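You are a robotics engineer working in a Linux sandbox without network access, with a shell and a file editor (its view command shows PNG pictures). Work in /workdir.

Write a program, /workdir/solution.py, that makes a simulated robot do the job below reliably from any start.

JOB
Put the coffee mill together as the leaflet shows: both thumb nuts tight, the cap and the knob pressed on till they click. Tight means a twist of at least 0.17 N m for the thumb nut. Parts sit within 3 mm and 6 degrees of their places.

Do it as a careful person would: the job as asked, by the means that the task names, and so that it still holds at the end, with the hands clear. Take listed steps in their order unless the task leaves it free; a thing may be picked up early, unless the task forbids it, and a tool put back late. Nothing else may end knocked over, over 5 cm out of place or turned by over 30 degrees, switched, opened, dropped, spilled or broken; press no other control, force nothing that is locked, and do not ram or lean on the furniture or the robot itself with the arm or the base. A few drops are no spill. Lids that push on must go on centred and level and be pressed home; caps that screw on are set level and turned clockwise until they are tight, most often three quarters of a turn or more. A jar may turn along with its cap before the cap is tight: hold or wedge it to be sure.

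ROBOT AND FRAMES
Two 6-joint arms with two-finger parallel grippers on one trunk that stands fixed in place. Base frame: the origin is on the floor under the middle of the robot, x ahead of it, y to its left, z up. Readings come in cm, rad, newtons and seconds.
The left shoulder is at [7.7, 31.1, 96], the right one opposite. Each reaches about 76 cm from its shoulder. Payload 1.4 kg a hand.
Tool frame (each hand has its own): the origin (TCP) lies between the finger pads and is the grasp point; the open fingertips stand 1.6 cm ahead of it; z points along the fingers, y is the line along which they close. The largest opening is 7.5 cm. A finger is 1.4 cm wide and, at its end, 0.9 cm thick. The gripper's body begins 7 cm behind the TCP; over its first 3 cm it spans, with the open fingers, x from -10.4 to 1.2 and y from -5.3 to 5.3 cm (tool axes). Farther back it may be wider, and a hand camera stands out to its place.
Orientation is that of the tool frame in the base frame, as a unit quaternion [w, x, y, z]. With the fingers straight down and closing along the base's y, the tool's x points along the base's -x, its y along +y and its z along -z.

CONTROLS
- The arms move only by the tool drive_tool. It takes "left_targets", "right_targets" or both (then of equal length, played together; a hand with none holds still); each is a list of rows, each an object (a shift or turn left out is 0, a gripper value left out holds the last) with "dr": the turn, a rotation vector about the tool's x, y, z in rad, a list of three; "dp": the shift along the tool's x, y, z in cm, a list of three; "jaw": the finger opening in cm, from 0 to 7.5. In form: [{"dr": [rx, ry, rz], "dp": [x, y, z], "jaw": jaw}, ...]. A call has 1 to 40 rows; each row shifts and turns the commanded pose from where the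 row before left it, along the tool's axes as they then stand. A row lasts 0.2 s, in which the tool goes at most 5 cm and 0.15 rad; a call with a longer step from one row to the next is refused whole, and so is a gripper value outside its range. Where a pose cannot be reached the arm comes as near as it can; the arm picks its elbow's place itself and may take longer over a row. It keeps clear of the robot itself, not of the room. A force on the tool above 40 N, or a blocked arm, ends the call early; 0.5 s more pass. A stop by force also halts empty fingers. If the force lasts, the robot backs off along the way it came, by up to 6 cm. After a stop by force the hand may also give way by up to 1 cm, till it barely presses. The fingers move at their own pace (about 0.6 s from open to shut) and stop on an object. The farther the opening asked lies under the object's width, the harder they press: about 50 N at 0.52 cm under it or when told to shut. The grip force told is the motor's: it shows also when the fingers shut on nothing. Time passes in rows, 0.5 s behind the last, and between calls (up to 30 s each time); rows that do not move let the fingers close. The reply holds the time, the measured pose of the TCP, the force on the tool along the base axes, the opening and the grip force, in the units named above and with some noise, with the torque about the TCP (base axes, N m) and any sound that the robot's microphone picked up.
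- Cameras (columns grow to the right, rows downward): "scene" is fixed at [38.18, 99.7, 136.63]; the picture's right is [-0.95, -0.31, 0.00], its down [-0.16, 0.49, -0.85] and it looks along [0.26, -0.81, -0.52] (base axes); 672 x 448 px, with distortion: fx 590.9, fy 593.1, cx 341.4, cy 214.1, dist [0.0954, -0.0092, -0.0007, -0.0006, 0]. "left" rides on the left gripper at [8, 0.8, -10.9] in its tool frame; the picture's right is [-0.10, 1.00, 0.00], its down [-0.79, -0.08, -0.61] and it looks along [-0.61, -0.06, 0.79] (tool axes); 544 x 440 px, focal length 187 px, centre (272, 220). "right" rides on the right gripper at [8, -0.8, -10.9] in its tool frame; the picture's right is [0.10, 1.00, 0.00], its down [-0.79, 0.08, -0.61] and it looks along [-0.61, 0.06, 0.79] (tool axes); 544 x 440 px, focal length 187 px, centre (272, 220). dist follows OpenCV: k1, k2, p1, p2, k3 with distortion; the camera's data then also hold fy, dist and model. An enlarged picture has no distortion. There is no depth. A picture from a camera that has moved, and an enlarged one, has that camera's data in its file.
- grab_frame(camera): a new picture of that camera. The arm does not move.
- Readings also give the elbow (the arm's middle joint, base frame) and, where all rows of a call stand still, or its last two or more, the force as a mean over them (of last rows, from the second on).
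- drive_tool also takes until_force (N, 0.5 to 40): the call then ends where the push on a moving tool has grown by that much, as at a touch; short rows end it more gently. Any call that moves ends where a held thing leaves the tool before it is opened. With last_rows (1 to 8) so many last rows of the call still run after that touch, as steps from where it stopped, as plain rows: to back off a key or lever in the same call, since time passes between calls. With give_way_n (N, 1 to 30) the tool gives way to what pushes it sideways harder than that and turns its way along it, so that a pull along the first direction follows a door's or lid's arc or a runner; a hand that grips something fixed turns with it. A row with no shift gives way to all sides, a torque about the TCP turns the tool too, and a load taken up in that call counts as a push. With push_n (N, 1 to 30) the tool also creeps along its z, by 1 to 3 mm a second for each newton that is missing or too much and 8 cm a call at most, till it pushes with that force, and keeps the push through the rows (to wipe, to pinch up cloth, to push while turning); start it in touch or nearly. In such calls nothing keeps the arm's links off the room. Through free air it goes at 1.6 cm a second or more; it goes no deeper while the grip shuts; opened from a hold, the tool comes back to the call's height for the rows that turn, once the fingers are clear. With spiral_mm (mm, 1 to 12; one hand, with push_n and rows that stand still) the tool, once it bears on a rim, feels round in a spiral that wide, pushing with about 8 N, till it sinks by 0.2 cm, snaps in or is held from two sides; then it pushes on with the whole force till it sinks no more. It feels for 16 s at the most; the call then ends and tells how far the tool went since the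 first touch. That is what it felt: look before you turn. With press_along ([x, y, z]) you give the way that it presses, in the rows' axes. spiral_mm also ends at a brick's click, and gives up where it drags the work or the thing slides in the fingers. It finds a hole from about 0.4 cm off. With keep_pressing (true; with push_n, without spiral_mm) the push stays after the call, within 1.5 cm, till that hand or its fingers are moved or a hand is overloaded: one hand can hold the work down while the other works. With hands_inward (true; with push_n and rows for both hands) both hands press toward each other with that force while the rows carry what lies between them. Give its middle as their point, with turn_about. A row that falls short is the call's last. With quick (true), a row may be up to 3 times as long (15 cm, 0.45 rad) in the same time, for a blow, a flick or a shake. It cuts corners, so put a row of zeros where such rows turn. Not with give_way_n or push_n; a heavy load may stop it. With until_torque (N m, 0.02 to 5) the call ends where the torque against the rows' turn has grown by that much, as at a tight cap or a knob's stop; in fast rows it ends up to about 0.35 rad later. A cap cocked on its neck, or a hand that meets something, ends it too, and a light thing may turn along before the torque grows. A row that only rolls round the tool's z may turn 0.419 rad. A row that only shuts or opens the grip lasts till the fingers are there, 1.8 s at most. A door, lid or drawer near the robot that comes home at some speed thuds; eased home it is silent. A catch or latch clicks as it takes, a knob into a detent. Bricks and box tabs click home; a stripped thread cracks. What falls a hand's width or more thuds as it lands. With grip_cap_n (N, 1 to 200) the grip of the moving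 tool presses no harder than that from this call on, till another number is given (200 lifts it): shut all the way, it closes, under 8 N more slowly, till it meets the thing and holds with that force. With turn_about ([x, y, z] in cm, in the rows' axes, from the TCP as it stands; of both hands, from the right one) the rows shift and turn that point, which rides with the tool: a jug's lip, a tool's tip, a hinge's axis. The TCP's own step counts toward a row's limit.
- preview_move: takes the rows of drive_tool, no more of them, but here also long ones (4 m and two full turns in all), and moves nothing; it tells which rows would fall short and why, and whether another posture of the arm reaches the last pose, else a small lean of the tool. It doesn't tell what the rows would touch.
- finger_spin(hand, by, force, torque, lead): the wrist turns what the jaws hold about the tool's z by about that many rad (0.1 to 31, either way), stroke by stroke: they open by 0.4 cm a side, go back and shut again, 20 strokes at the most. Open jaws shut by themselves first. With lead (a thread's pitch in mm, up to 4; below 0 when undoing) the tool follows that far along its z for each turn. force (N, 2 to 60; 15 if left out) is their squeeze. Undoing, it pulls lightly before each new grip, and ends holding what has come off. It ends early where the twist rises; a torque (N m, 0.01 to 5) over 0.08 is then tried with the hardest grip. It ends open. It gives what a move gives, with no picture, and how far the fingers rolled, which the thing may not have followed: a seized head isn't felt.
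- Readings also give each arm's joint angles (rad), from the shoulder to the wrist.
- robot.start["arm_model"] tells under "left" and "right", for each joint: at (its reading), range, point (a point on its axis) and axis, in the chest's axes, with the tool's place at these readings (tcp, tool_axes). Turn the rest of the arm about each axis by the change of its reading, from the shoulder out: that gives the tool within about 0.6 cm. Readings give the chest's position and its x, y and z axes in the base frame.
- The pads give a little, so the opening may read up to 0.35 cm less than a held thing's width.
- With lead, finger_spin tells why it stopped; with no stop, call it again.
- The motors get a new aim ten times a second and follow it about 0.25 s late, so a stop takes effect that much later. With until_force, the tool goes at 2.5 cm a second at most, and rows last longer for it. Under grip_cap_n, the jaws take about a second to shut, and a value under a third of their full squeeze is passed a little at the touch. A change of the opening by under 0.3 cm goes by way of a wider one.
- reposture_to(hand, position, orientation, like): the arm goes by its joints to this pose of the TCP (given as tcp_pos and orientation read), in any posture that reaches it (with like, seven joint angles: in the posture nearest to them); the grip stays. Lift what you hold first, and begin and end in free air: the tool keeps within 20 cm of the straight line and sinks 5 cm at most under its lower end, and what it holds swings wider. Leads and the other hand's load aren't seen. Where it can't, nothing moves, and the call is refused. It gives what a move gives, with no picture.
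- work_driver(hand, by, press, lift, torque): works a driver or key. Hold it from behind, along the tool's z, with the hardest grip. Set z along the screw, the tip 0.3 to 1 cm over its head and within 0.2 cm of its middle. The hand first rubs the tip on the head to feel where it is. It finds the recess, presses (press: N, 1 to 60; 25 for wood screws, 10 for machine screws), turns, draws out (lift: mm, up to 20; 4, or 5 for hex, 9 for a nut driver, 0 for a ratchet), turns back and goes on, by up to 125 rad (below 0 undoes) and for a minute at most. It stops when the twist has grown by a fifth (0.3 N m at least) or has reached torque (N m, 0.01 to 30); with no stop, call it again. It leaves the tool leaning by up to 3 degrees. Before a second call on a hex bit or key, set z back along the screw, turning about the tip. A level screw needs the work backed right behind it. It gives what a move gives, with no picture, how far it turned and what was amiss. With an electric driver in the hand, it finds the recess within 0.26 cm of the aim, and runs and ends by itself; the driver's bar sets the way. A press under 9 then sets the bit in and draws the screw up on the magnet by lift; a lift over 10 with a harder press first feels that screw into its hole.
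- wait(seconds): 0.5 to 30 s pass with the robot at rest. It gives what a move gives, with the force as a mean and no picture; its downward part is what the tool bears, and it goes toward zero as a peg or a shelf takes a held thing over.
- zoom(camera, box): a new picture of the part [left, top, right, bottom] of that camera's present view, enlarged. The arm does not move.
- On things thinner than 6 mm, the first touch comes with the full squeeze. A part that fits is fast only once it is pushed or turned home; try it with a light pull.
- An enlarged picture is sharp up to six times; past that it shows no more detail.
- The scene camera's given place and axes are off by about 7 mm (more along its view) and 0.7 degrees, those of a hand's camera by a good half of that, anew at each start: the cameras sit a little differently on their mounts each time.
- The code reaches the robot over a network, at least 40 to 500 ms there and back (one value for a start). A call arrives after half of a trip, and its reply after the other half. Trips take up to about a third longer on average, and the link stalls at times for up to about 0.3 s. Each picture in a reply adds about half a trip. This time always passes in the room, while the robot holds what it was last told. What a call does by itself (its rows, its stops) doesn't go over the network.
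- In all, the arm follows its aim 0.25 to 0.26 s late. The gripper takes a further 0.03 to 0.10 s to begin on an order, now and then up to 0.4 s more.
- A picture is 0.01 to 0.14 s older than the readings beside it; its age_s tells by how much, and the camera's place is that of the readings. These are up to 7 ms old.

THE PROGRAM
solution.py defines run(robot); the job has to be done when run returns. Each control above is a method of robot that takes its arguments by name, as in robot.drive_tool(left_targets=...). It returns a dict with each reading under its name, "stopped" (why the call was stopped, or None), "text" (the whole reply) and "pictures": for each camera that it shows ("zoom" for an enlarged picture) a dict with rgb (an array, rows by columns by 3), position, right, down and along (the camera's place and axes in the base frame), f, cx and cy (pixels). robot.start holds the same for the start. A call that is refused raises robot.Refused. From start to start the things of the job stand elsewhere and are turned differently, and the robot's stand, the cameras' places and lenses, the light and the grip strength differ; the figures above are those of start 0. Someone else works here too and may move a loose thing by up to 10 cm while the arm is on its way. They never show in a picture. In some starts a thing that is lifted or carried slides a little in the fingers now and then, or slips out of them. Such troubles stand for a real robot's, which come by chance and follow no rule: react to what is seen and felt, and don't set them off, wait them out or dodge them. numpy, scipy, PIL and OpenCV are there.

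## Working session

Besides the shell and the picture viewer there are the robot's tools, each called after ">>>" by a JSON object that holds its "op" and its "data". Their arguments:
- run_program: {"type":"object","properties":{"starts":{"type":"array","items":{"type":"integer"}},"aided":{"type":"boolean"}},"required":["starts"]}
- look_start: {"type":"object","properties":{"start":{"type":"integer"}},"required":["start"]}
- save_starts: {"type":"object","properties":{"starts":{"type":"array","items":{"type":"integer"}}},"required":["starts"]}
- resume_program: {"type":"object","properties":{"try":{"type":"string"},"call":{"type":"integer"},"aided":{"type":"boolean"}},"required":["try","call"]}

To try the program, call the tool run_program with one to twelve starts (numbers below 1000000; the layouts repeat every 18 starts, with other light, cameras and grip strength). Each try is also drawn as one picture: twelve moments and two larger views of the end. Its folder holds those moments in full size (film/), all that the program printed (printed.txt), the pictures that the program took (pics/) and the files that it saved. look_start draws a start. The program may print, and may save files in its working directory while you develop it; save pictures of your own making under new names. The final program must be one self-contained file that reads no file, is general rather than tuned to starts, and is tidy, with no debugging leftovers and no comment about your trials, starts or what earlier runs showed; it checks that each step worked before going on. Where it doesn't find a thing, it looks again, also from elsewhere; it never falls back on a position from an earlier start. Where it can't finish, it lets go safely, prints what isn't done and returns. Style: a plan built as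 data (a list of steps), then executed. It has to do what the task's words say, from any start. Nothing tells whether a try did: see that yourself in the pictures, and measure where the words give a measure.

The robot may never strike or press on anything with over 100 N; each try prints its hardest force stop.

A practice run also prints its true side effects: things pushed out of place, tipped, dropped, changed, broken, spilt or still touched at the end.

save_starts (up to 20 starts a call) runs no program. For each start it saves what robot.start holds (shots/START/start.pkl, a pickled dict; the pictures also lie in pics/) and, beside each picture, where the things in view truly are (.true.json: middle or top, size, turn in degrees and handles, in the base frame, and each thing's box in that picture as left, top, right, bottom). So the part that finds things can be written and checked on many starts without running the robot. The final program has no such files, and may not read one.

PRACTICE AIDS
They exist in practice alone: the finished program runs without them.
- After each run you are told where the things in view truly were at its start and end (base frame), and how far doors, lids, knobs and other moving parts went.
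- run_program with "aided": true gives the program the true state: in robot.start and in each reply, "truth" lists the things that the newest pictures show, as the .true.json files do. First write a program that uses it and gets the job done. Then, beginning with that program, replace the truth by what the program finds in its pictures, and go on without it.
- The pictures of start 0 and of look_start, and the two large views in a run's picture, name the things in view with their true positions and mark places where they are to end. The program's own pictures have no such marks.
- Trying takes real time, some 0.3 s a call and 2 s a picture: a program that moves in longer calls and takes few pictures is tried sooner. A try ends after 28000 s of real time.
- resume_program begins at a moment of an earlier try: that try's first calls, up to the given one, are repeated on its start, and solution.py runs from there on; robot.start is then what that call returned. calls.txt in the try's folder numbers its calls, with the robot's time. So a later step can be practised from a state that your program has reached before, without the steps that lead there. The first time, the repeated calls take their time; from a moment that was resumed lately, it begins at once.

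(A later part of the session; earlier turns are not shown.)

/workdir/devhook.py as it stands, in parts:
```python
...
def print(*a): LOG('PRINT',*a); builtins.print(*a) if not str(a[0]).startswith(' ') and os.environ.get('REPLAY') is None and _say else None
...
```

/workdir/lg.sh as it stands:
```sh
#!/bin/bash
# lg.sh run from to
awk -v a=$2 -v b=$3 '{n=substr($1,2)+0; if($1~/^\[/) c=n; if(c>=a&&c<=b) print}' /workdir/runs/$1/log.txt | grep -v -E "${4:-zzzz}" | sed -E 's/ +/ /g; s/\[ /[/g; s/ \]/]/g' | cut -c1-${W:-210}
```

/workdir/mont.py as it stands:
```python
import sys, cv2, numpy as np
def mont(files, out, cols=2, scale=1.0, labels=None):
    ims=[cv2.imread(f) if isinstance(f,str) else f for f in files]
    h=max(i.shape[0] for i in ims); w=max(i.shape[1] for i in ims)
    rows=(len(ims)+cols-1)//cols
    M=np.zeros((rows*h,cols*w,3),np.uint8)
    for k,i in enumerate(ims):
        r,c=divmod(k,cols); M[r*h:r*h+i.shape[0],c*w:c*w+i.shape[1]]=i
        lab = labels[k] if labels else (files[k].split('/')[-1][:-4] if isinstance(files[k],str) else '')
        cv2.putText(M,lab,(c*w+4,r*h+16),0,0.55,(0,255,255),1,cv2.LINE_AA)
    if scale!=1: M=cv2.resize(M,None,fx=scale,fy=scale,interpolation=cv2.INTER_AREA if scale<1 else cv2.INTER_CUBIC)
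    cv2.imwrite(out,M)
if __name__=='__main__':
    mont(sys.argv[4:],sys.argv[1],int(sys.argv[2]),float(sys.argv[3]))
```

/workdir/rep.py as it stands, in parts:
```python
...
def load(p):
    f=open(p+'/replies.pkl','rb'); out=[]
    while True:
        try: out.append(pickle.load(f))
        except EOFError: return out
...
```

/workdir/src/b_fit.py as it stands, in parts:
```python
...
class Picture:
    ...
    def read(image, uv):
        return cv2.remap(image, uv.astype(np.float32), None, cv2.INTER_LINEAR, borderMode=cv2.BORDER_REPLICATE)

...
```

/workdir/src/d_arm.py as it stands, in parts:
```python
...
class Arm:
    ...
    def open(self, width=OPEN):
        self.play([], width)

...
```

View /workdir/runs/025_start63/film.png

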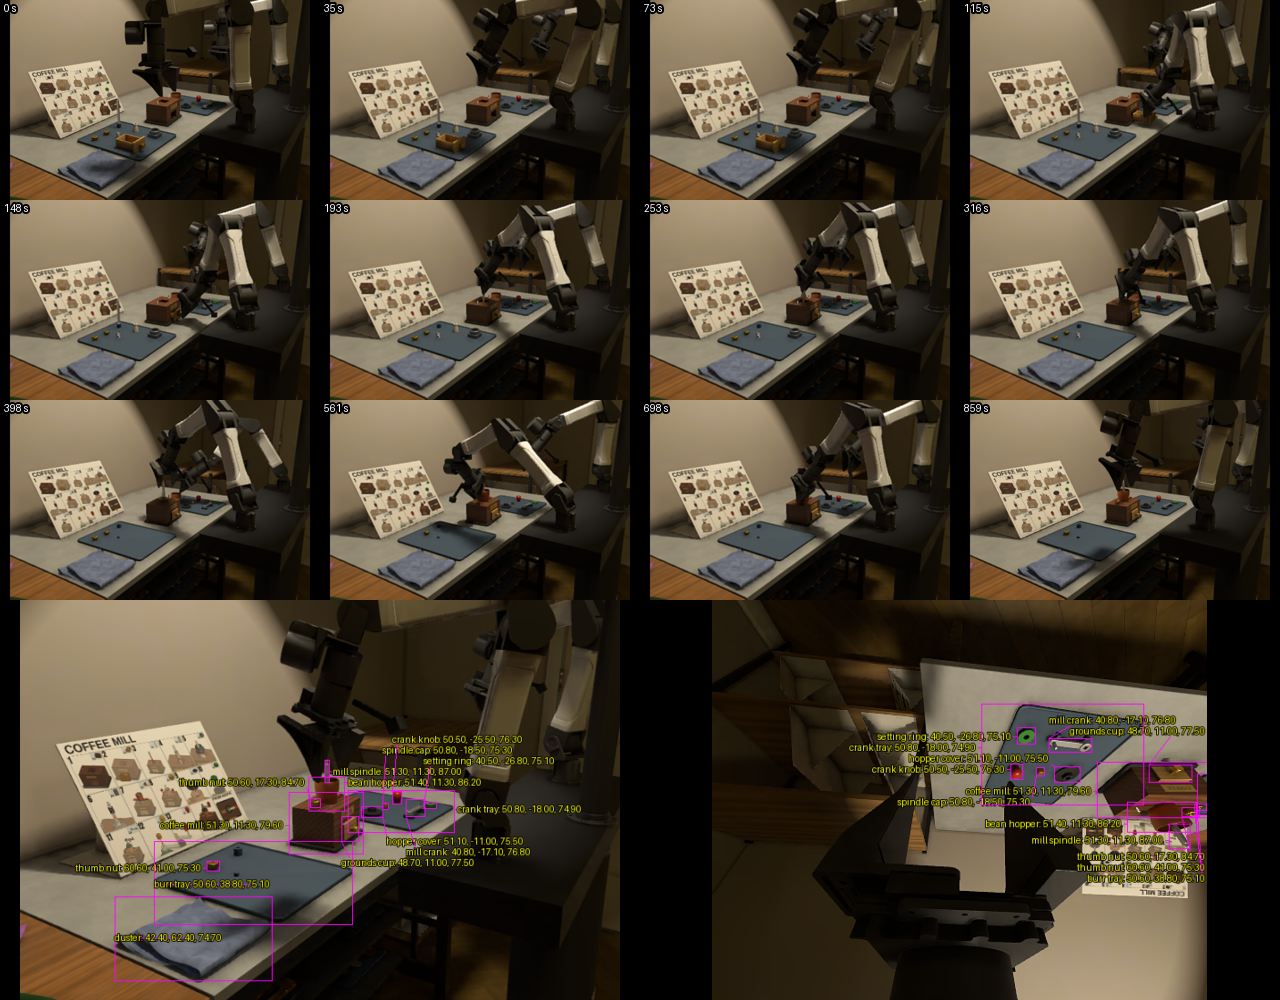

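```bash
cd /workdir && cat > /tmp/tg.py <<'E'
import re,glob,sys,numpy as np,pickle
truth=None
for f in sorted(glob.glob('/workdir/runs/02[2-9]_*/log.txt')):
    L=open(f).read().split('\n'); yaw=None; cur=None; out=[]
    mill=None
    for l in L:
        if 'stroke ' in l and '] stroke' in l:
            a=l.split('stroke')[1].split(); cur=dict(arm=a[0],tilt=float(a[1]),hi=float(a[2]),lo=float(a[3]),runs=[],n=l.split()[0],off=False,g=[]); out.append(cur)
        elif cur and '  run' in l:
            v=[float(x) for x in re.findall(r'-?\d+\.?\d*',l.split('run')[1])]; cur['runs'].append(v)
        elif cur and 'came off' in l: cur['off']=True
        elif cur and 'gauge' in l: cur['g'].append(float(l.split()[-2]))
    n=int(f.split('start')[1].split('/')[0])%18
    yaw={0:-89,1:-83,2:-100,3:-72,4:-81,5:None,6:-117,7:-100,8:None,9:-83,13:-90,14:-91,16:-91}.get(n)
    import json
    try:
        t=pickle.load(open('/workdir/truth0.pkl','rb'))[n]
        if yaw is None: yaw=[v for v in (t.values() if isinstance(t,dict) else t) if 'coffee mill' in str(v)][0]
    except Exception as e: pass
    for c in out:
        if len(c['runs'])<10: continue
        r=np.array(c['runs']); lo=np.radians(c['lo']); back=-(r[:,5]*np.cos(lo)+r[:,6]*np.sin(lo))
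        print(f.split('/')[3],c['arm'][0],'tilt %.0f hi %.0f lo %.0f'%(c['tilt'],c['hi'],c['lo']),'yaw',yaw if isinstance(yaw,(int,float)) else str(yaw)[-60:],'back %.2f %.2f %.2f'%(back[:8].mean(),back[8:16].mean(),back[-5:].mean()),'z %.2f'%r[-5:,7].mean(),'OFF'*c['off'])
E
python /tmp/tg.py | cut -c1-150
```

```text
022_start19 l tilt 45 hi 10 lo -84 yaw -83 back 0.03 -0.06 0.01 z -0.19 
022_start19 r tilt 55 hi 89 lo 1 yaw -83 back 0.31 0.11 0.11 z -0.60 
022_start22 l tilt 45 hi 10 lo -84 yaw -81 back 0.13 0.11 0.26 z -0.04 
022_start22 r tilt 55 hi 96 lo 8 yaw -81 back -0.16 -0.02 0.00 z -0.15 
022_start26 l tilt 55 hi -0 lo -94 yaw  0, 'foot_top_z': [74.0, 85.2], 'box': [301, 214, 394, 276]} back -0.01 -0.06 0.19 z -0.06 
022_start26 r tilt 45 hi 98 lo 4 yaw  0, 'foot_top_z': [74.0, 85.2], 'box': [301, 214, 394, 276]} back 0.03 -0.14 -0.15 z -0.01 
024_start19 l tilt 45 hi 8 lo -86 yaw -83 back 0.10 0.03 -0.12 z 0.10 
024_start19 r tilt 60 hi 86 lo -2 yaw -83 back 0.08 0.08 0.01 z -0.35 
024_start38 l tilt 45 hi -3 lo -97 yaw -100 back 0.16 0.18 -0.02 z -0.16 
024_start38 r tilt 52 hi 87 lo -7 yaw -100 back -0.13 -0.27 -0.59 z -0.24 
024_start39 l tilt 45 hi -3 lo -97 yaw -72 back 0.02 -0.03 -0.04 z -0.04 
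024_start39 r tilt 60 hi 90 lo -4 yaw -72 back 0.07 0.03 0.04 z -0.29 
024_start41 l tilt 45 hi 0 lo -94 yaw  0, 'foot_top_z': [74.0, 85.2], 'box': [341, 208, 431, 274]} back 0.24 0.30 0.20 z -0.25 
024_start41 r tilt 60 hi 91 lo -3 yaw  0, 'foot_top_z': [74.0, 85.2], 'box': [341, 208, 431, 274]} back -0.19 -0.20 -0.25 z -0.33 
024_start42 l tilt 60 hi -12 lo -80 yaw -117 back 0.01 0.04 -0.01 z -0.22 
024_start43 l tilt 60 hi 3 lo -89 yaw -100 back 0.15 0.12 0.11 z -0.06 
024_start43 r tilt 52 hi 81 lo -13 yaw -100 back -0.19 -0.15 -0.10 z -0.07 
024_start45 l tilt 45 hi 3 lo -91 yaw -83 back 0.01 0.14 0.30 z 0.25 
024_start45 r tilt 60 hi 96 lo 2 yaw -83 back -0.07 -0.08 -0.16 z 0.09 
024_start46 l tilt 45 hi 5 lo -89 yaw  0, 'foot_top_z': [74.0, 85.2], 'box': [343, 217, 440, 283]} back 0.14 0.19 0.23 z -0.19 
024_start46 r tilt 60 hi 98 lo 4 yaw  0, 'foot_top_z': [74.0, 85.2], 'box': [343, 217, 440, 283]} back -0.00 0.02 0.07 z 0.20 
024_start47 l tilt 45 hi -0 lo -94 yaw  0, 'foot_top_z': [74.0, 85.2], 'box': [431, 219, 544, 278]} back 0.13 0.12 0.19 z -0.31 
024_start47 r tilt 60 hi 89 lo -5 yaw  0, 'foot_top_z': [74.0, 85.2], 'box': [431, 219, 544, 278]} back 0.00 0.06 0.07 z -0.19 
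024_start48 l tilt 45 hi 11 lo -83 yaw  0, 'foot_top_z': [74.0, 85.2], 'box': [437, 233, 544, 300]} back 0.12 0.27 0.27 z -0.22 
024_start48 r tilt 60 hi 92 lo 12 yaw  0, 'foot_top_z': [74.0, 85.2], 'box': [437, 233, 544, 300]} back 0.12 -0.04 0.04 z -0.11 
024_start53 l tilt 45 hi 9 lo -85 yaw  0, 'foot_top_z': [74.0, 85.2], 'box': [447, 212, 544, 277]} back 0.08 0.16 0.21 z -0.02 
024_start53 r tilt 60 hi 92 lo 4 yaw  0, 'foot_top_z': [74.0, 85.2], 'box': [447, 212, 544, 277]} back -0.08 -0.08 -0.00 z -0.08 
025_start24 l tilt 60 hi -15 lo -79 yaw -117 back 0.16 0.05 -0.16 z -0.40 OFF
025_start25 l tilt 60 hi -1 lo -89 yaw -100 back 0.14 0.04 -0.05 z -0.05 OFF
025_start31 l tilt 45 hi -1 lo -95 yaw -90 back 0.12 0.49 0.61 z -0.08 OFF
025_start32 l tilt 45 hi 2 lo -90 yaw -91 back 0.13 0.13 0.11 z -0.10 
025_start32 r tilt 60 hi 94 lo -0 yaw -91 back -0.18 -0.38 -0.37 z 0.19 
025_start42 l tilt 60 hi -16 lo -80 yaw -117 back 0.15 0.30 0.75 z -0.07 OFF
025_start42 r tilt 45 hi 84 lo -10 yaw -117 back 0.16 0.07 0.06 z 0.16 OFF
025_start43 l tilt 60 hi -1 lo -89 yaw -100 back 0.13 0.08 -0.06 z -0.19 
025_start43 r tilt 60 hi 88 lo -6 yaw -100 back -0.27 -0.35 -0.36 z 0.20 
025_start54 l tilt 45 hi -1 lo -95 yaw -89 back 0.21 0.21 0.21 z -0.30 OFF
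025_start55 l tilt 52 hi 8 lo -86 yaw -83 back 0.03 -0.04 -0.08 z -0.15 
025_start55 r tilt 60 hi 86 lo 2 yaw -83 back 0.20 0.21 0.31 z -0.02 
025_start56 l tilt 45 hi -1 lo -95 yaw -100 back 0.09 0.16 0.13 z 0.05 
025_start56 r tilt 52 hi 91 lo -3 yaw -100 back -0.14 -0.37 -0.09 z -0.08 
025_start58 l tilt 45 hi 5 lo -89 yaw -81 back 0.32 0.32 0.34 z -0.20 OFF
025_start63 l tilt 45 hi -1 lo -95 yaw -83 back -0.05 0.17 0.19 z -0.30 OFF
025_start70 l tilt 45 hi 0 lo -94 yaw -91 back 0.37 0.31 0.39 z -0.38 OFF
025_start70 r tilt 60 hi 90 lo -4 yaw -91 back -0.15 -0.16 -0.07 z -0.42 
```

```bash
cd /workdir && cat > /tmp/ev.sh <<'E'
#!/bin/bash
# ev.sh run pattern before [count]
grep -v -E "learn|route|STATE" /workdir/runs/$1/log.txt | grep -B$3 -m${4:-1} -E "$2" | sed -E 's/ +/ /g; s/\[ /[/g; s/ \]/]/g; s/sag \[[^]]*\] //' | cut -c1-170
E
chmod +x /tmp/ev.sh; for s in 24 25 31 42 54 58 70; do echo == $s; /tmp/ev.sh 025_start$s "came off" 9; done
```

```text
== 24
[469 752s] run 0.06 2.33 [-1.6 -0.8 -0.1] [0.07 -0.14 -0.4]
[471 752s] gauge 0.13276121828221474 0.574029564570957
[472 756s] play left 8 at [58.01 12.16 85.47] lag [0.65 -1.07 1.36 -0.73 0.47 0.09] F [1. 1.7 0.1] jaw 3.09
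[473 760s] play left 9 at [58.67 12.13 85.34] lag [-0.33 0.5 0.97 0.48 0.15 -0.99] F [-0.1 -0.9 -0.1] jaw 2.24
[473 760s] run 0.03 2.24 [-0.1 -0.9 -0.1] [0.08 -0.18 -0.29]
[474 764s] play left 8 at [58.08 12.13 85.42] lag [0.74 -1.23 1.62 -0.79 0.73 -0.04] F [-0.4 1.3 1.3] jaw 3.13
[475 767s] play left 9 at [58.7 12.11 85.28] lag [-0.32 -0.07 2.04 -0.53 0.32 -0.49] F [-1.5 -1.9 0.2] jaw 2.26
[475 767s] run 0.08 2.26 [-1.5 -1.9 0.2] [0.1 -0.2 -0.33]
[476 771s] play left 8 at [56.67 12.76 85.31] lag [0.9 0.91 0.97 -6.23 1.1 1.46] F [-12.3 6.6 9.8] jaw 3.18
[476 771s] PRINT tighten thumb nut: the fingers came off the thumb nut
== 25
[386 763s] play left 11 at [56.52 15.19 85.6] lag [-0.11 0.93 0.16 0.23 0.89 0.14] F [-1.4 -0.8 0.5] jaw 2.18
[386 763s] run 0.06 2.18 [-1.4 -0.8 0.5] [-0.02 0.03 -0.02]
[387 768s] play left 11 at [55.75 14.68 85.62] lag [0.81 0.83 -0.96 1.13 1.13 0.72] F [-2.6 1.6 1.] jaw 3.16
[388 773s] play left 11 at [56.52 15.1 85.48] lag [-0.21 0.43 1.08 -0.63 0.66 0.54] F [-2.1 -1.4 -0.5] jaw 2.2
[388 773s] run 0.05 2.2 [-2.1 -1.4 -0.5] [-0.02 -0.05 -0.12]
[389 778s] play left 12 at [55.81 14.69 85.75] lag [0.88 0.96 -0.8 0.91 1.26 0.83] F [-1.7 0.7 0.4] jaw 3.17
[390 783s] play left 11 at [56.52 15.01 85.63] lag [-0.27 0.48 1.31 -0.82 0.77 0.31] F [-2.2 -1.8 0.4] jaw 2.18
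[390 783s] run 0.09 2.18 [-2.2 -1.8 0.4] [-0.03 -0.15 0.05]
[391 788s] play left 12 at [54.15 15.02 85.44] lag [0.01 2.9 -1.96 -3.64 -0.13 2.67] F [-15.9 3.8 10.6] jaw 3.13
[391 788s] PRINT tighten thumb nut: the fingers came off the thumb nut
== 31
[405 719s] play left 4 at [50.84 21.77 85.8] lag [0.07 2.07 -2.16 1. -2.13 -0.77] F [-1.3 1.6 -0.2] jaw 2.14
[406 721s] play left 4 at [50.99 21.89 85.77] lag [0.18 2.02 -2.26 1.38 -1.94 -0.84] F [-0.5 0.8 -0.4] jaw 2.14
[407 722s] play left 4 at [51.12 21.95 85.78] lag [0.24 1.95 -2.13 1.38 -1.87 -0.78] F [-1.6 1.3 0.] jaw 2.14
[408 724s] play left 4 at [51.25 22. 85.82] lag [0.27 1.98 -2.1 1.52 -1.94 -1.] F [0.6 -0.1 0.1] jaw 2.14
[409 726s] play left 4 at [51.39 21.96 85.8] lag [0.2 2.05 -2.29 2.05 -1.99 -1.63] F [1.4 0.7 -0.2] jaw 2.14
[410 727s] play left 4 at [51.43 22.01 85.78] lag [0.33 2.1 -2.5 2.16 -1.74 -1.53] F [-1. 0.9 -0.5] jaw 2.14
[410 727s] firm [-0.07 -0.02 -0.07 -0.08 -0. -0.07 -0.06 -0.04 -0.02 -0.01 0.01 0.15 0.05 -0. 0.21]
[411 732s] play left 12 at [50.34 20.85 85.77] lag [0.23 1.84 -2.06 0.82 0.37 0.43] F [-0.3 0.4 -0.7] jaw 3.16
[412 737s] play left 12 at [51.49 22.05 85.63] lag [0.21 2.92 -3.04 2.8 -0.62 -0.93] F [0.3 1.3 1.1] jaw 2.26
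[412 737s] PRINT tighten thumb nut: the fingers came off the thumb nut
== 42
[458 766s] play left 4 at [57.88 12.69 85.44] lag [0.11 2.21 -2.79 0.85 -1.57 -0.18] F [-0.8 -0.2 0.6] jaw 2.18
[459 768s] play left 4 at [58.07 12.87 85.43] lag [0.22 2.43 -3.48 1.96 -1.7 -0.79] F [-0.8 -0.5 0.3] jaw 2.18
[460 769s] play left 4 at [58.24 12.89 85.44] lag [0.22 2.37 -3.23 1.6 -1.68 -0.42] F [-0.9 0.1 -0.5] jaw 2.18
[460 769s] firm [-0. -0.06 -0.02 -0.03 -0.03 -0.02 -0. -0.04 -0. 0.02]
[461 773s] play left 8 at [57.1 12.03 85.46] lag [0.32 0.61 -3.02 1.18 0.09 0.55] F [-0.7 0.2 -0.1] jaw 3.13
[462 777s] play left 9 at [58.37 12.8 85.33] lag [0.1 3.04 -3.25 2.62 -1.05 0.03] F [-1.5 -0.6 0.7] jaw 2.17
[462 777s] run 0.08 2.17 [-1.5 -0.6 0.7] [-0.11 0.78 -0.14]
[463 780s] play left 8 at [57.18 12.01 85.55] lag [0.31 0.62 -2.71 0.84 -0.04 0.44] F [-0.3 0. -0.5] jaw 3.18
[464 785s] play left 9 at [58.29 13.04 85.45] lag [0.3 3.63 -4.14 3.17 -1.04 -0.6] F [-1.9 0.6 1.4] jaw 2.14
[464 785s] PRINT tighten thumb nut: the fingers came off the thumb nut
== 54
[434 767s] play left 3 at [51.3 17.64 85.59] lag [-0.13 0.88 -0.52 -0.58 -1.62 -0.1] F [-1.7 0.9 1.3] jaw 2.15
[435 768s] play left 3 at [51.43 17.74 85.6] lag [-0.06 0.82 -0.44 -0.54 -1.6 0.07] F [-2.4 0.9 0.9] jaw 2.15
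[436 769s] play left 3 at [51.51 17.78 85.6] lag [-0.06 1.07 -0.99 0.34 -1.77 -0.42] F [-1.6 1.1 -0.2] jaw 2.15
[437 771s] play left 3 at [51.61 17.77 85.56] lag [-0.08 1.14 -1.3 0.95 -1.81 -0.78] F [-2.6 1. 1.] jaw 2.15
[438 772s] play left 4 at [51.72 17.77 85.59] lag [-0.09 1.11 -1.17 0.91 -1.79 -0.66] F [-0.7 0. -1.3] jaw 2.15
[439 774s] play left 3 at [51.82 17.8 85.57] lag [-0.08 0.77 -0.55 0.23 -1.85 -0.06] F [-3.2 -0.3 -1.2] jaw 2.15
[440 775s] play left 3 at [51.91 17.81 85.59] lag [-0.06 1.09 -1.11 1.01 -1.8 -0.55] F [-0.7 0.5 -1.] jaw 2.15
[440 775s] firm [-0.04 -0.03 -0.03 -0.05 -0.04 -0.04 -0.02 0.02 -0.02 -0.04 -0.04 -0.01 -0.03 0. -0.03]
[441 780s] play left 12 at [50.16 17.34 85.59] lag [0.21 1.82 -1.16 -2.4 0.46 0.74] F [-6. 1.5 2.6] jaw 3.11
[441 780s] PRINT tighten thumb nut: the fingers came off the thumb nut
== 58
[409 649s] run 0.03 2.18 [-1.5 -0.6 0.6] [-0.02 0.33 -0.17]
[410 654s] play left 12 at [51.05 15.87 85.74] lag [0.45 0.55 -0.6 -0.17 0.01 0.7] F [-1. 1.3 0.] jaw 3.2
[411 659s] play left 12 at [51.76 16.32 85.71] lag [-0.25 1.16 -0.47 0.8 -0.95 -0.82] F [-1. 0.5 0.1] jaw 2.19
[411 659s] run 0.03 2.19 [-1. 0.5 0.1] [-0.03 0.32 -0.31]
[413 659s] gauge 0.20745762086201663 0.7167167382528379
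[414 664s] play left 12 at [51.06 15.84 85.76] lag [0.26 0.53 -0.65 0.03 -0.4 0.37] F [-1.9 0.9 -0.8] jaw 3.19
[415 670s] play left 12 at [51.78 16.32 85.78] lag [-0.1 0.59 0.73 -0.56 -0.28 0.03] F [-1.5 0.5 -0.2] jaw 2.19
[415 670s] run -0.04 2.19 [-1.5 0.5 -0.2] [-0.02 0.3 -0.18]
[416 674s] play left 12 at [50.15 15.73 85.6] lag [0.11 1.37 -1.11 -2.05 0.57 1.02] F [-6.5 1.9 2.9] jaw 3.16
[416 674s] PRINT tighten thumb nut: the fingers came off the thumb nut
== 70
[411 722s] play left 12 at [53.46 9. 85.59] lag [-0.06 1.67 -1.37 1.6 -1.05 -1.34] F [-1.6 1.3 0.9] jaw 2.19
[411 722s] run 0.06 2.19 [-1.6 1.3 0.9] [-0.05 0.55 -0.39]
[412 727s] play left 12 at [52.5 8.4 85.65] lag [0.2 0.62 -0.31 -1.28 -0.18 0.51] F [-1.9 1.2 0.5] jaw 3.15
[413 732s] play left 12 at [53.44 8.81 85.62] lag [-0.2 1.42 -0.81 1.13 -0.92 -1.03] F [-2.1 0.9 0.8] jaw 2.15
[413 732s] run 0.04 2.15 [-2.1 0.9 0.8] [-0.07 0.35 -0.34]
[414 737s] play left 12 at [52.55 8.36 85.61] lag [0.28 0.7 -0.6 -0.73 0.1 0.39] F [-1.7 2.9 1.2] jaw 3.18
[415 743s] play left 12 at [53.52 8.88 85.57] lag [-0.09 0.98 -0.11 0.51 -0.69 -0.64] F [-3.8 1.9 1.4] jaw 2.17
[415 743s] run 0.09 2.17 [-3.8 1.9 1.4] [0. 0.42 -0.36]
[416 748s] play left 12 at [51.61 8.36 85.62] lag [-0.07 1.35 -0.59 -3.35 0.35 0.68] F [-6.4 4. 2.8] jaw 3.15
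[416 748s] PRINT tighten thumb nut: the fingers came off the thumb nut
```

```bash
cd /workdir && W=230 ./lg.sh 025_start31 352 404 "learn|orient|Fit|route|  run" | sed -E 's/sag \[[^]]*\] //' | cut -c1-200 | awk 'NR%2==1 || /TEXT|gauge|firm/' ; echo; W=330 ./lg.sh 025_start42 425 458 "learn|orient|Fit|route|  run" | sed -E 's/sag \[[^]]*\] //'
```

```text
[352 525s] play left 12 at [50.78 20.85 86.38] lag [0.26 0.99 -0.69 0.11 0.11 0.42] F [0. 1. -0.3] jaw 3.09
[354 535s] play left 12 at [50.69 20.88 86.32] lag [0.26 1.11 -0.96 0.24 0.06 0.25] F [-2.3 1.9 -0.7] jaw 3.19
[356 544s] play left 12 at [50.66 20.87 86.39] lag [0.24 1.18 -0.66 -0.38 0.13 0.53] F [-0.4 0.9 0.4] jaw 3.21
[359 549s] gauge 0.40573461133326694 0.6463593293878225
[361 560s] play left 12 at [51.51 21.67 86.07] lag [0.05 1.64 -0.85 0.78 -0.07 -0.59] F [-0.5 -0.2 0.7] jaw 2.17
[363 570s] play left 12 at [51.46 21.42 86.02] lag [-0.07 1.68 -1.08 0.94 0.22 -0.5] F [-2. -0.3 0.3] jaw 2.18
[365 580s] play left 12 at [51.49 21.57 86.03] lag [0.05 1.34 -0.44 0.24 0.32 -0.21] F [-1.4 -0.3 -0.1] jaw 2.19
[367 590s] play left 12 at [51.43 21.41 85.97] lag [-0.11 1.88 -1.41 1.28 0.1 -0.78] F [-1.2 0.6 0.] jaw 2.16
[369 600s] play left 12 at [51.49 21.61 85.92] lag [0.04 1.35 -0.54 0.31 0.09 0.01] F [-2.8 1. 0.6] jaw 2.19
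[371 610s] play left 12 at [51.48 21.58 85.97] lag [0.06 1.42 -0.59 0.27 0.33 0.13] F [-1.9 0.2 0.5] jaw 2.19
[373 620s] play left 12 at [51.47 21.67 85.97] lag [0.1 1.9 -1.35 1.04 0.24 -0.27] F [-1.8 0.7 1.7] jaw 2.2
[375 630s] play left 12 at [51.46 21.72 85.89] lag [0.1 2.01 -1.61 1.29 0.03 -0.27] F [-1.4 -0.5 -0.8] jaw 2.14
[377 630s] gauge 0.19812072814579415 0.6454734971306352
[378 635s] play left 12 at [50.55 20.92 86.04] lag [0.37 1.46 -1.34 0.56 0.53 0.74] F [-1.8 1.8 -0.4] jaw 3.18
[380 645s] play left 12 at [50.67 20.88 85.92] lag [0.28 1.19 -1. 0.24 0.26 0.81] F [-1.9 1.1 0.] jaw 3.15
[382 655s] play left 12 at [50.44 20.88 85.92] lag [0.17 1.62 -1.59 0.4 0.06 0.7] F [-0.5 0.9 0.] jaw 3.17
[384 664s] play left 12 at [50.52 20.92 85.95] lag [0.33 1.61 -1.44 0.31 0.36 0.64] F [-1.5 1.7 0.2] jaw 3.17
[386 674s] play left 12 at [50.4 20.9 85.93] lag [0.3 1.85 -1.86 0.58 0.44 0.65] F [-0.6 -0.4 -0.7] jaw 3.2
[388 684s] play left 12 at [50.4 20.83 85.92] lag [0.12 1.85 -1.92 0.74 -0.05 0.3] F [-2.7 2.2 0.3] jaw 3.2
[390 694s] play left 12 at [50.32 20.88 85.92] lag [0.26 2.01 -1.97 0.51 0.46 0.65] F [-0.5 0.7 0.3] jaw 3.19
[393 699s] gauge 0.024782284473291904 0.6757384265810926
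[395 706s] play left 0 at [50.04 20.33 85.78] lag [-0.25 1.95 -2.13 0.6 0.11 0.29] F [-3. 1.9 0.1] jaw 2.14
[397 709s] play left 3 at [50.17 20.79 85.78] lag [-0.3 1.84 -0.34 -1.88 -1.05 -0.55] F [-3.7 0.9 6.4] jaw 2.14
[399 711s] play left 3 at [50.24 21.01 85.79] lag [-0.31 2.02 -1.86 -0.03 -1.58 -0.65] F [-0.8 1.1 0.1] jaw 2.14
[401 714s] play left 4 at [50.42 21.34 85.79] lag [-0.04 1.94 -1.79 0.03 -1.42 -0.41] F [-2.4 1.5 -0.4] jaw 2.14
[403 716s] play left 4 at [50.6 21.54 85.78] lag [0.03 1.94 -1.92 0.38 -1.59 -0.38] F [-1.5 1.3 -1.9] jaw 2.14

[425 703s] play left 8 at [57.17 11.98 85.55] lag [0.38 0.45 -2.86 1.24 0.34 0.55] F [-0.5 0.4 -0.8] jaw 3.12
[426 707s] play left 9 at [58.36 12.69 85.48] lag [0.05 3.14 -3.49 3.06 -0.97 -0.51] F [0.1 -1.3 0.4] jaw 2.19
[427 710s] play left 8 at [57.16 12.03 85.56] lag [0.28 0.49 -2.72 0.88 -0.22 0.31] F [-0.7 0. -0.9] jaw 3.19
[428 714s] play left 9 at [58.39 12.86 85.48] lag [0.16 3.45 -4.17 3.71 -0.86 -0.22] F [1. 0.2 0.3] jaw 2.2
[430 714s] gauge 0.026082746058165282 0.7300665589040464
[431 719s] play left 8 at [57.25 11.96 85.62] lag [0.38 0.44 -2.7 1.22 0.41 0.73] F [-0.9 0.9 -0.6] jaw 3.12
[432 720s] play left 0 at [57.16 11.6 85.65] lag [0.05 0.4 -2.28 0.55 0.14 0.22] F [0.2 0.4 -0.2] jaw 2.25
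[433 722s] play left 3 at [57.24 11.71 85.59] lag [-0.2 1.93 -1.93 -1.1 -1.04 -0.61] F [-7.4 3.8 5.8] jaw 2.25
[434 723s] play left 3 at [57.32 11.93 85.62] lag [-0.08 2.01 -2.31 0.66 -0.89 -0.52] F [-0.2 0.4 0.2] jaw 2.25
[435 724s] play left 3 at [57.39 11.98 85.61] lag [-0.12 2.01 -2.44 0.93 -1.14 -0.66] F [-0.6 0.7 -0.2] jaw 2.25
[436 726s] play left 3 at [57.51 12.17 85.58] lag [-0.03 1.96 -2.39 0.9 -1.06 -0.4] F [-1.1 0.1 1.1] jaw 2.25
[437 727s] play left 3 at [57.63 12.38 85.59] lag [0.04 2.09 -3.04 2.01 -1.38 -0.94] F [0.4 0.3 0.6] jaw 2.25
[438 728s] play left 4 at [57.72 12.35 85.59] lag [-0.04 2.18 -3.18 2.21 -1.65 -1.09] F [0.6 0.6 0.7] jaw 2.25
[439 730s] play left 4 at [57.87 12.5 85.58] lag [0.05 2.11 -2.81 1.57 -1.46 -0.73] F [-0.4 -0.4 0.1] jaw 2.25
[440 731s] play left 4 at [58.03 12.62 85.57] lag [0.12 2.09 -2.84 1.71 -1.38 -0.75] F [0.3 -0.2 1.1] jaw 2.25
[441 733s] play left 4 at [58.13 12.58 85.59] lag [0.04 2.48 -3.58 2.66 -1.79 -1.37] F [1.3 -0.5 -0.3] jaw 2.25
[442 734s] play left 4 at [58.32 12.69 85.59] lag [0.1 2.4 -3.27 2.19 -1.71 -0.92] F [0.8 -0.5 -0.3] jaw 2.25
[442 734s] firm [-0.06 -0. -0.01 0.01 -0.02 -0. 0.02 -0. 0.01 -0.01]
[443 738s] play left 8 at [57.13 12.02 85.56] lag [0.3 0.61 -3.01 1.28 -0.04 0.44] F [-0.5 0.1 -1.] jaw 3.17
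[444 742s] play left 9 at [58.38 12.69 85.57] lag [0.05 3.32 -3.51 3.09 -0.97 -0.59] F [0.4 -0.4 -0.3] jaw 2.22
[445 745s] play left 8 at [57.15 12.02 85.52] lag [0.36 0.55 -2.99 1.33 0.18 0.66] F [-0.8 0.7 -0.7] jaw 3.19
[446 749s] play left 9 at [58.41 12.8 85.49] lag [0.13 3.18 -3.42 2.93 -0.87 -0.09] F [-0.8 -0.3 1.4] jaw 2.3
[448 749s] gauge -0.032688126009939644 0.7032552472920032
[449 754s] play left 8 at [57.09 11.96 85.55] lag [0.29 0.7 -2.99 1.1 0.43 0.48] F [0.7 0.2 -0.8] jaw 3.1
[450 755s] play left 0 at [56.95 11.6 85.55] lag [0. 0.72 -2.68 0.42 0.25 0.08] F [-1.3 1.4 0.9] jaw 2.18
[451 756s] play left 3 at [57.02 11.73 85.49] lag [-0.25 2.23 -2.38 -1.19 -1.03 -0.67] F [-4.7 1.3 4.1] jaw 2.18
[452 758s] play left 3 at [57.07 11.88 85.49] lag [-0.19 2.27 -2.65 0.37 -1.12 -0.64] F [-1.6 1.4 0.7] jaw 2.18
[453 759s] play left 3 at [57.22 12.16 85.47] lag [-0.01 2.22 -2.75 0.63 -0.89 -0.39] F [-3.2 1.3 0.7] jaw 2.18
[454 760s] play left 3 at [57.31 12.29 85.46] lag [-0.02 2.26 -2.9 0.86 -1.27 -0.52] F [0.3 0.4 0.2] jaw 2.18
[455 762s] play left 4 at [57.44 12.46 85.47] lag [0.09 2.21 -2.66 0.46 -1. -0.14] F [-1.8 0.7 -0.3] jaw 2.18
[456 763s] play left 3 at [57.53 12.44 85.46] lag [0. 2.29 -2.93 0.89 -1.42 -0.3] F [-0.5 -0.7 -0.3] jaw 2.18
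[457 765s] play left 4 at [57.72 12.7 85.47] lag [0.14 2.31 -2.99 1.03 -1.46 -0.34] F [-0.8 0.5 0.6] jaw 2.18
[458 766s] play left 4 at [57.88 12.69 85.44] lag [0.11 2.21 -2.79 0.85 -1.57 -0.18] F [-0.8 -0.2 0.6] jaw 2.18
```

```bash
cd /workdir && cat > /tmp/tg2.py <<'E'
import re,glob,sys,numpy as np,pickle
np.set_printoptions(precision=1,suppress=True,linewidth=220)
T=pickle.load(open('/workdir/truth0.pkl','rb'))
def mill(n):
    t=T[n]; v=[v for v in (t.values() if isinstance(t,dict) else t) if 'coffee mill' in str(v)][0]; return v
print(mill(0))
for f in sorted(glob.glob('/workdir/runs/02[4-9]_*/log.txt')):
    L=open(f).read().split('\n'); cur=None; out=[]
    for l in L:
        if '] stroke' in l:
            a=l.split('stroke')[1].split(); cur=dict(arm=a[0],tilt=float(a[1]),hi=float(a[2]),lo=float(a[3]),p=[]); out.append(cur)
        elif 'STEP' in l: cur=None
        elif cur and ' play ' in l:
            v=[float(x) for x in re.findall(r'-?\d+\.?\d*',l.split('play')[1])]
            if v[0]>=8 and 3.0<v[-1]<3.3: cur['p'].append(v)
    n=int(f.split('start')[1].split('/')[0])%18
    m=mill(n); yaw=[v for k,v in m.items() if 'turn' in k or 'yaw' in k][0]
    for c in out:
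        if len(c['p'])<12: continue
        p=np.array(c['p'])[1:]; h=np.radians(c['hi']); F=p[:,16:19]; fw=F[:,0]*np.cos(h)+F[:,1]*np.sin(h); lf=-F[:,0]*np.sin(h)+F[:,1]*np.cos(h)
        d=yaw if c['arm']=='left' else yaw+180
        g=lambda x:np.array([x[k:k+6].mean() for k in range(0,min(len(x),30),6)])
        print(f.split('/')[3][1:],c['arm'][0],'t%.0f rel %.0f %.0f'%(c['tilt'],c['hi']-d,c['lo']-d),'fw',g(fw),'left',g(lf),'j4',g(p[:,7]),'minF %.0f'%fw.min(),'zmin %.2f'%(p[:,3].min()-74-1.6*np.cos(np.radians(c['tilt']))-.4*np.sin(np.radians(c['tilt']))))
E
python /tmp/tg2.py | sed -E 's/ +/ /g; s/\[ /[/g; s/ \]/]/g'| cut -c1-200
```

```text
{'name': 'coffee mill', 'centre': [51.6, 11.5, 79.6], 'size': [17.0, 13.0, 11.2], 'yaw': -89.0, 'tilt': 0, 'foot_top_z': [74.0, 85.2], 'box': [403, 246, 506, 306]}
24_start19 l t45 rel 91 -3 fw [-1.1 -1.1 -1.5 -1.8] left [1.2 0.9 1.1 1.4] j4 [0.1 0.2 0.1 -0.1] minF -3 zmin 10.48
24_start19 r t60 rel -11 -99 fw [-0.7 -1.2 -1.9 -1.1 -1.3] left [2.4 2.6 3.2 2.3 2.9] j4 [1.3 1.5 1.5 1.1 1.1] minF -2 zmin 9.89
24_start38 l t45 rel 97 3 fw [-1.4 -1.5 -1.2 -2.1 -2.3] left [0.8 0.7 0.9 1.1 1.7] j4 [0.1 -0.1 -0.1 0.1 0.2] minF -3 zmin 10.22
24_start38 r t52 rel 7 -87 fw [-0.8 -0.9 -0.9 -1.4 -3.2] left [2.1 1.3 2.1 1.5 -1.8] j4 [1.2 1.3 2.4 2.2 4.5] minF -6 zmin 9.94
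24_start39 l t45 rel 86 -8 fw [-1.2 -1.6 -1.8 -1.6] left [0.8 1.3 1.1 1.3] j4 [0.2 0.2 -0.4 0.] minF -3 zmin 10.37
24_start39 r t60 rel -1 -95 fw [-0.9 -0.6 -0.6 -0.2 -0.8] left [2.7 2. 2.5 2.2 2.6] j4 [0.9 0.9 -0.1 0.1 0.7] minF -2 zmin 10.29
24_start41 l t45 rel 94 0 fw [-1.4 -1.1 -0.5 -1.4] left [1.1 0.9 0.5 0.5] j4 [0.5 1. 1.3 0.8] minF -2 zmin 10.21
24_start41 r t60 rel 5 -89 fw [-0.5 -1. -0.7 -0.3 -0.9] left [2.4 2.1 2.9 1.9 2.9] j4 [0.8 0.4 0.7 0.1 -0.] minF -2 zmin 10.06
24_start42 l t60 rel 105 37 fw [-2.5 -2.7 -2.8 -3.7 -5.9] left [1.3 1.1 1.3 1.3 2.5] j4 [0.5 0.5 0.4 0.5 -0.1] minF -15 zmin 10.12
24_start43 l t60 rel 103 11 fw [-0.9 -1.7 -2.2 -3.] left [1.1 2. 2.3 3.1] j4 [0.4 0.5 0.4 0.2] minF -5 zmin 10.23
24_start43 r t52 rel 1 -93 fw [-0.9 -1.1 -0.7 -1.2 -0.9] left [2.3 2.6 2.2 2.2 1.1] j4 [0.7 1.1 1.3 1.5 1.5] minF -2 zmin 10.33
24_start45 l t45 rel 86 -8 fw [-0.6 -1.4 -1.2 -0.3 -1.8] left [0.7 1. 0.9 1.2 0.5] j4 [0.3 0.1 0.3 0.5 -1.] minF -2 zmin 10.69
24_start45 r t60 rel -1 -95 fw [-0. -0.4 -0.2 -0.4] left [2.8 3.2 2.9 2.7] j4 [0.3 0. 0.6 1.3] minF -2 zmin 10.56
24_start46 l t45 rel 83 -11 fw [-1.5 -1.2 -2. -4.8 -5.2] left [1.1 1.3 1.8 1.9 2.3] j4 [0.5 0.3 0.2 -0.2 -0.5] minF -6 zmin 9.93
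24_start46 r t60 rel -4 -98 fw [-0.7 -0.7 -0.8 -0.5 -0.2] left [2.9 3.4 2.7 2.3 3.1] j4 [1.4 1.5 1.8 2.2 1.9] minF -1 zmin 10.68
24_start47 l t45 rel 93 -1 fw [-1.4 -1.3 -2.6 -2.2 -8.] left [1.1 1.1 1.2 1.5 2.] j4 [0.6 1. -0. 0.1 -1.7] minF -15 zmin 10.00
24_start47 r t60 rel 2 -92 fw [-1.2 -0.8 -0.9 -1.4] left [1.6 2.7 2.1 2.8] j4 [0.6 0.1 0.7 0.8] minF -2 zmin 10.08
24_start48 l t45 rel 83 -11 fw [-1.2 -1.1 -1.6 -2.5 -3.4] left [1.3 1.1 1.8 1.7 2.3] j4 [0.2 -0.6 -1. -1.6 0.1] minF -5 zmin 10.11
24_start48 r t60 rel -16 -96 fw [-1.4 -0.9 -0.9 -1. -1.2] left [2.5 2.7 2.8 2.2 2.9] j4 [1.8 1.9 1.4 1.7 2.] minF -3 zmin 10.30
24_start53 l t45 rel 88 -6 fw [-1.7 -1. -0.9 -1.3] left [1.5 1.1 0.7 1.3] j4 [0.6 0.7 0.2 0.3] minF -2 zmin 10.40
24_start53 r t60 rel -9 -97 fw [-1.3 -1.7 -1. -0.4 -1.8] left [3. 2.7 2.8 1.9 3.5] j4 [0.9 0.7 1.3 1.6 1.4] minF -3 zmin 10.43
25_start24 l t60 rel 102 38 fw [0.3 0. -0.4 -0.8 -13.6] left [0.7 0.9 0.7 1.3 3.1] j4 [0.1 -0.3 -0.6 -0.5 -6.2] minF -14 zmin 10.16
25_start25 l t60 rel 99 11 fw [-1.2 -2.4 -2.3 -16.] left [0.5 1.7 1.4 3.4] j4 [0.8 1.2 1.1 -3.6] minF -16 zmin 10.29
25_start31 l t45 rel 89 -5 fw [-1.5 -1.6 -1.8 -1.1] left [1.2 0.9 1.3 0.7] j4 [0.1 0.1 0.4 0.7] minF -3 zmin 10.36
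25_start32 l t45 rel 93 1 fw [-1.4 -0.7 -1.7 -2.3 -3.] left [1.7 1.1 1.3 2.3 2.6] j4 [0.4 0.4 0.1 -0.2 -1.] minF -3 zmin 10.23
25_start32 r t60 rel 5 -89 fw [-0.3 0.1 -0.1 -0.2 -0.9] left [2.3 2. 2.9 2. 1.9] j4 [0.3 0.7 0.1 0.5 0.] minF -1 zmin 10.62
25_start42 l t60 rel 101 37 fw [0.2 -0.5 -0.6 -1.1 -0.9] left [0.8 0.5 0.8 0.6 0.3] j4 [0.9 1.1 1.2 1.1 1.1] minF -2 zmin 10.31
25_start42 r t45 rel 21 -73 fw [-0.7 -0.9 0.8] left [2.1 1.9 0.1] j4 [0.7 0.2 2.5] minF -2 zmin 11.02
25_start43 l t60 rel 99 11 fw [-1.5 -1.7 -2.5 -4.6 -4.5] left [0.7 1. 2. 2.6 2.6] j4 [0.9 0.8 0.4 0.1 0.8] minF -6 zmin 10.13
25_start43 r t60 rel 8 -86 fw [-0.9 -0.9 -0.8 -0.7 -0.6] left [2.6 2.7 2.6 2.3 2.7] j4 [0.6 0.5 0.2 0.1 -0.6] minF -2 zmin 10.09
25_start54 l t45 rel 88 -6 fw [-2.4 -1.3 -1.3 -2.7] left [1.1 1.5 1.6 1.5] j4 [0.3 0.4 0. -0.7] minF -6 zmin 10.18
25_start55 l t52 rel 91 -3 fw [-0.6 -1.4 -1.6 -2.1] left [0.4 0.6 0.6 1.3] j4 [0.4 0.1 0.4 0.9] minF -3 zmin 10.16
25_start55 r t60 rel -11 -95 fw [-1.7 -0.9 -0.9 -1.2 -1.3] left [3. 2.4 2.2 1.6 1.4] j4 [1.6 2.1 2.2 2.6 2.8] minF -3 zmin 10.49
25_start56 l t45 rel 99 5 fw [-1.8 -1.5 -1.8 -2.4 -2.6] left [1.7 1.4 1.5 1.7 2.4] j4 [0.7 0.3 0.1 -0.4 -1.4] minF -3 zmin 10.49
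25_start56 r t52 rel 11 -83 fw [-1.4 -0.8 -1. -1.2 -1.2] left [3.3 1.7 2.6 2.6 2.7] j4 [0.7 1.1 1.4 1.1 1.2] minF -2 zmin 10.33
25_start58 l t45 rel 86 -8 fw [-1.7 -1.5 -2.7] left [1.7 1.5 1.4] j4 [-0.1 -0.1 -0.4] minF -6 zmin 10.19
25_start63 l t45 rel 82 -12 fw [-1. -2.6 -2.8] left [0.9 1.9 1.8] j4 [0.3 -0.5 -0.9] minF -4 zmin 10.13
25_start70 l t45 rel 91 -3 fw [-0.8 -1.9 -2.2] left [1.5 2. 2.1] j4 [-0.1 -0.2 -1.3] minF -6 zmin 10.20
25_start70 r t60 rel 1 -93 fw [-0.2 -0.3 -0.4 0.2 -0.1] left [2.5 2.8 1.9 2.3 0.7] j4 [0.7 1. 1.4 1.1 1.1] minF -1 zmin 9.73
```

```bash
cd /workdir && python mont.py v/a.png 1 1 runs/025_start63/ov/0343_check.jpg runs/025_start63/ov/0424_examine_thumb_nut.jpg; python -c "
from PIL import Image; print(Image.open('/workdir/v/a.png').size)"; ls /workdir/runs/*/pics 2>/dev/null | head -3; ls /workdir/runs/*/replies.pkl | head -30
```

```text
(1632, 880)
/workdir/runs/009_start14/replies.pkl
/workdir/runs/009_start17/replies.pkl
/workdir/runs/009_start3/replies.pkl
/workdir/runs/009_start6/replies.pkl
/workdir/runs/010_start14/replies.pkl
/workdir/runs/010_start3/replies.pkl
/workdir/runs/012_start14/replies.pkl
/workdir/runs/012_start3/replies.pkl
/workdir/runs/013_start14/replies.pkl
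/workdir/runs/013_start3/replies.pkl
/workdir/runs/015_start3/replies.pkl
/workdir/runs/016_start3/replies.pkl
/workdir/runs/017_start3/replies.pkl
/workdir/runs/018_start1/replies.pkl
/workdir/runs/018_start12/replies.pkl
/workdir/runs/018_start6/replies.pkl
/workdir/runs/019_start1/replies.pkl
/workdir/runs/019_start12/replies.pkl
/workdir/runs/019_start6/replies.pkl
/workdir/runs/019_start9/replies.pkl
/workdir/runs/020_start12/replies.pkl
/workdir/runs/023_start19/replies.pkl
```

View /workdir/runs/025_start63/ov/0343_check.jpg

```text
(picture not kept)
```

```bash
cd /workdir && for d in runs/025_*; do echo $d $(ls $d/st 2>/dev/null | wc -l) $(du -sm $d | cut -f1) $(ls $d/st 2>/dev/null| tr '\n' ' ' | cut -c1-150); done; ls -la runs/025_start42/st | head; cat exp/nut3.py | head -40; head -3 runs/025_start42/calls.txt
```

```text
runs/025_start24 6 113 137.pkl 187.pkl 223.pkl 32.pkl 72.pkl 88.pkl
runs/025_start25 10 184 120.pkl 170.pkl 209.pkl 254.pkl 29.pkl 299.pkl 339.pkl 392.pkl 68.pkl 86.pkl
runs/025_start31 3 64 28.pkl 67.pkl 84.pkl
runs/025_start32 0 10
runs/025_start42 6 114 134.pkl 184.pkl 222.pkl 34.pkl 80.pkl 96.pkl
runs/025_start43 3 62 108.pkl 40.pkl 89.pkl
runs/025_start54 4 78 134.pkl 39.pkl 80.pkl 96.pkl
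runs/025_start55 3 61 28.pkl 75.pkl 93.pkl
runs/025_start56 0 10
runs/025_start58 4 80 31.pkl 603.pkl 74.pkl 91.pkl
runs/025_start63 0 6
runs/025_start70 0 11
total 109664
drwxr-xr-x 2 agent agent     4096 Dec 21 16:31 .
drwxr-xr-x 4 agent agent     4096 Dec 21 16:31 ..
-rw-r--r-- 1 agent agent 18711775 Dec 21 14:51 134.pkl
-rw-r--r-- 1 agent agent 18711787 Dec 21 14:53 184.pkl
-rw-r--r-- 1 agent agent 18711799 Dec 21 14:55 222.pkl
-rw-r--r-- 1 agent agent 18711596 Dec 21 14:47 34.pkl
-rw-r--r-- 1 agent agent 18711604 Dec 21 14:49 80.pkl
-rw-r--r-- 1 agent agent 18711608 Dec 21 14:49 96.pkl
def experiment(b,robot):
    arm=b.left; part=arm.held; axis=apply(b.mill.T,(-6,0,9.79))
    arm.friction.sag=np.array([0.01,-0.32,-0.07,-0.54,-0.01,-0.09])*DEG; arm.friction.trail=TRAIL.copy()
    high,low=4*DEG,-98*DEG
    hold=part.kind.hold(0,45)
    def swing(end,rate,**k):
        start=heading_of(arm.T)
        hs=np.linspace(start,end,int(abs(end-start)/rate)+2)[1:]
        return arm.follow([pose(axis+0.1*UP,h)@hold for h in hs],free=False,**k)
    def tq(): return arm.torque[2]+np.cross(arm.T[:3,3]-axis,arm.force)[2]/100
    def truth():
        r=robot.zoom(camera='left',box=[200,150,350,280])
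        return [(t['yaw'],t['foot_top_z'][0]) for t in r.get('truth',[]) if t['name']=='thumb nut' and t['centre'][2]>80]
    def off(): return apply(arm.T@inv(hold),(0,0,0))-axis
    arm.take(robot.start); arm.aim=arm.q.copy()
    swing(-30*DEG,0.14,jaw=3.15,jaw_first=True)
    arm.shut(45); h=heading_of(arm.T)
    for k in range(1,40):
        r=arm.follow([pose(axis+0.1*UP,h-k*1.5*DEG)@hold],free=False)
        LOG('firm',k*1.5,'turned %.1f'%((h-heading_of(arm.T))/DEG),'tq %.2f'%tq(),arm.torque[2],arm.force,'jaw',arm.jaw,truth())
        if 'crack' in r['text'] or tq()>2.5: break
1 3.5 s drive_tool
2 3.7 s zoom
3 4.2 s grab_frame
```

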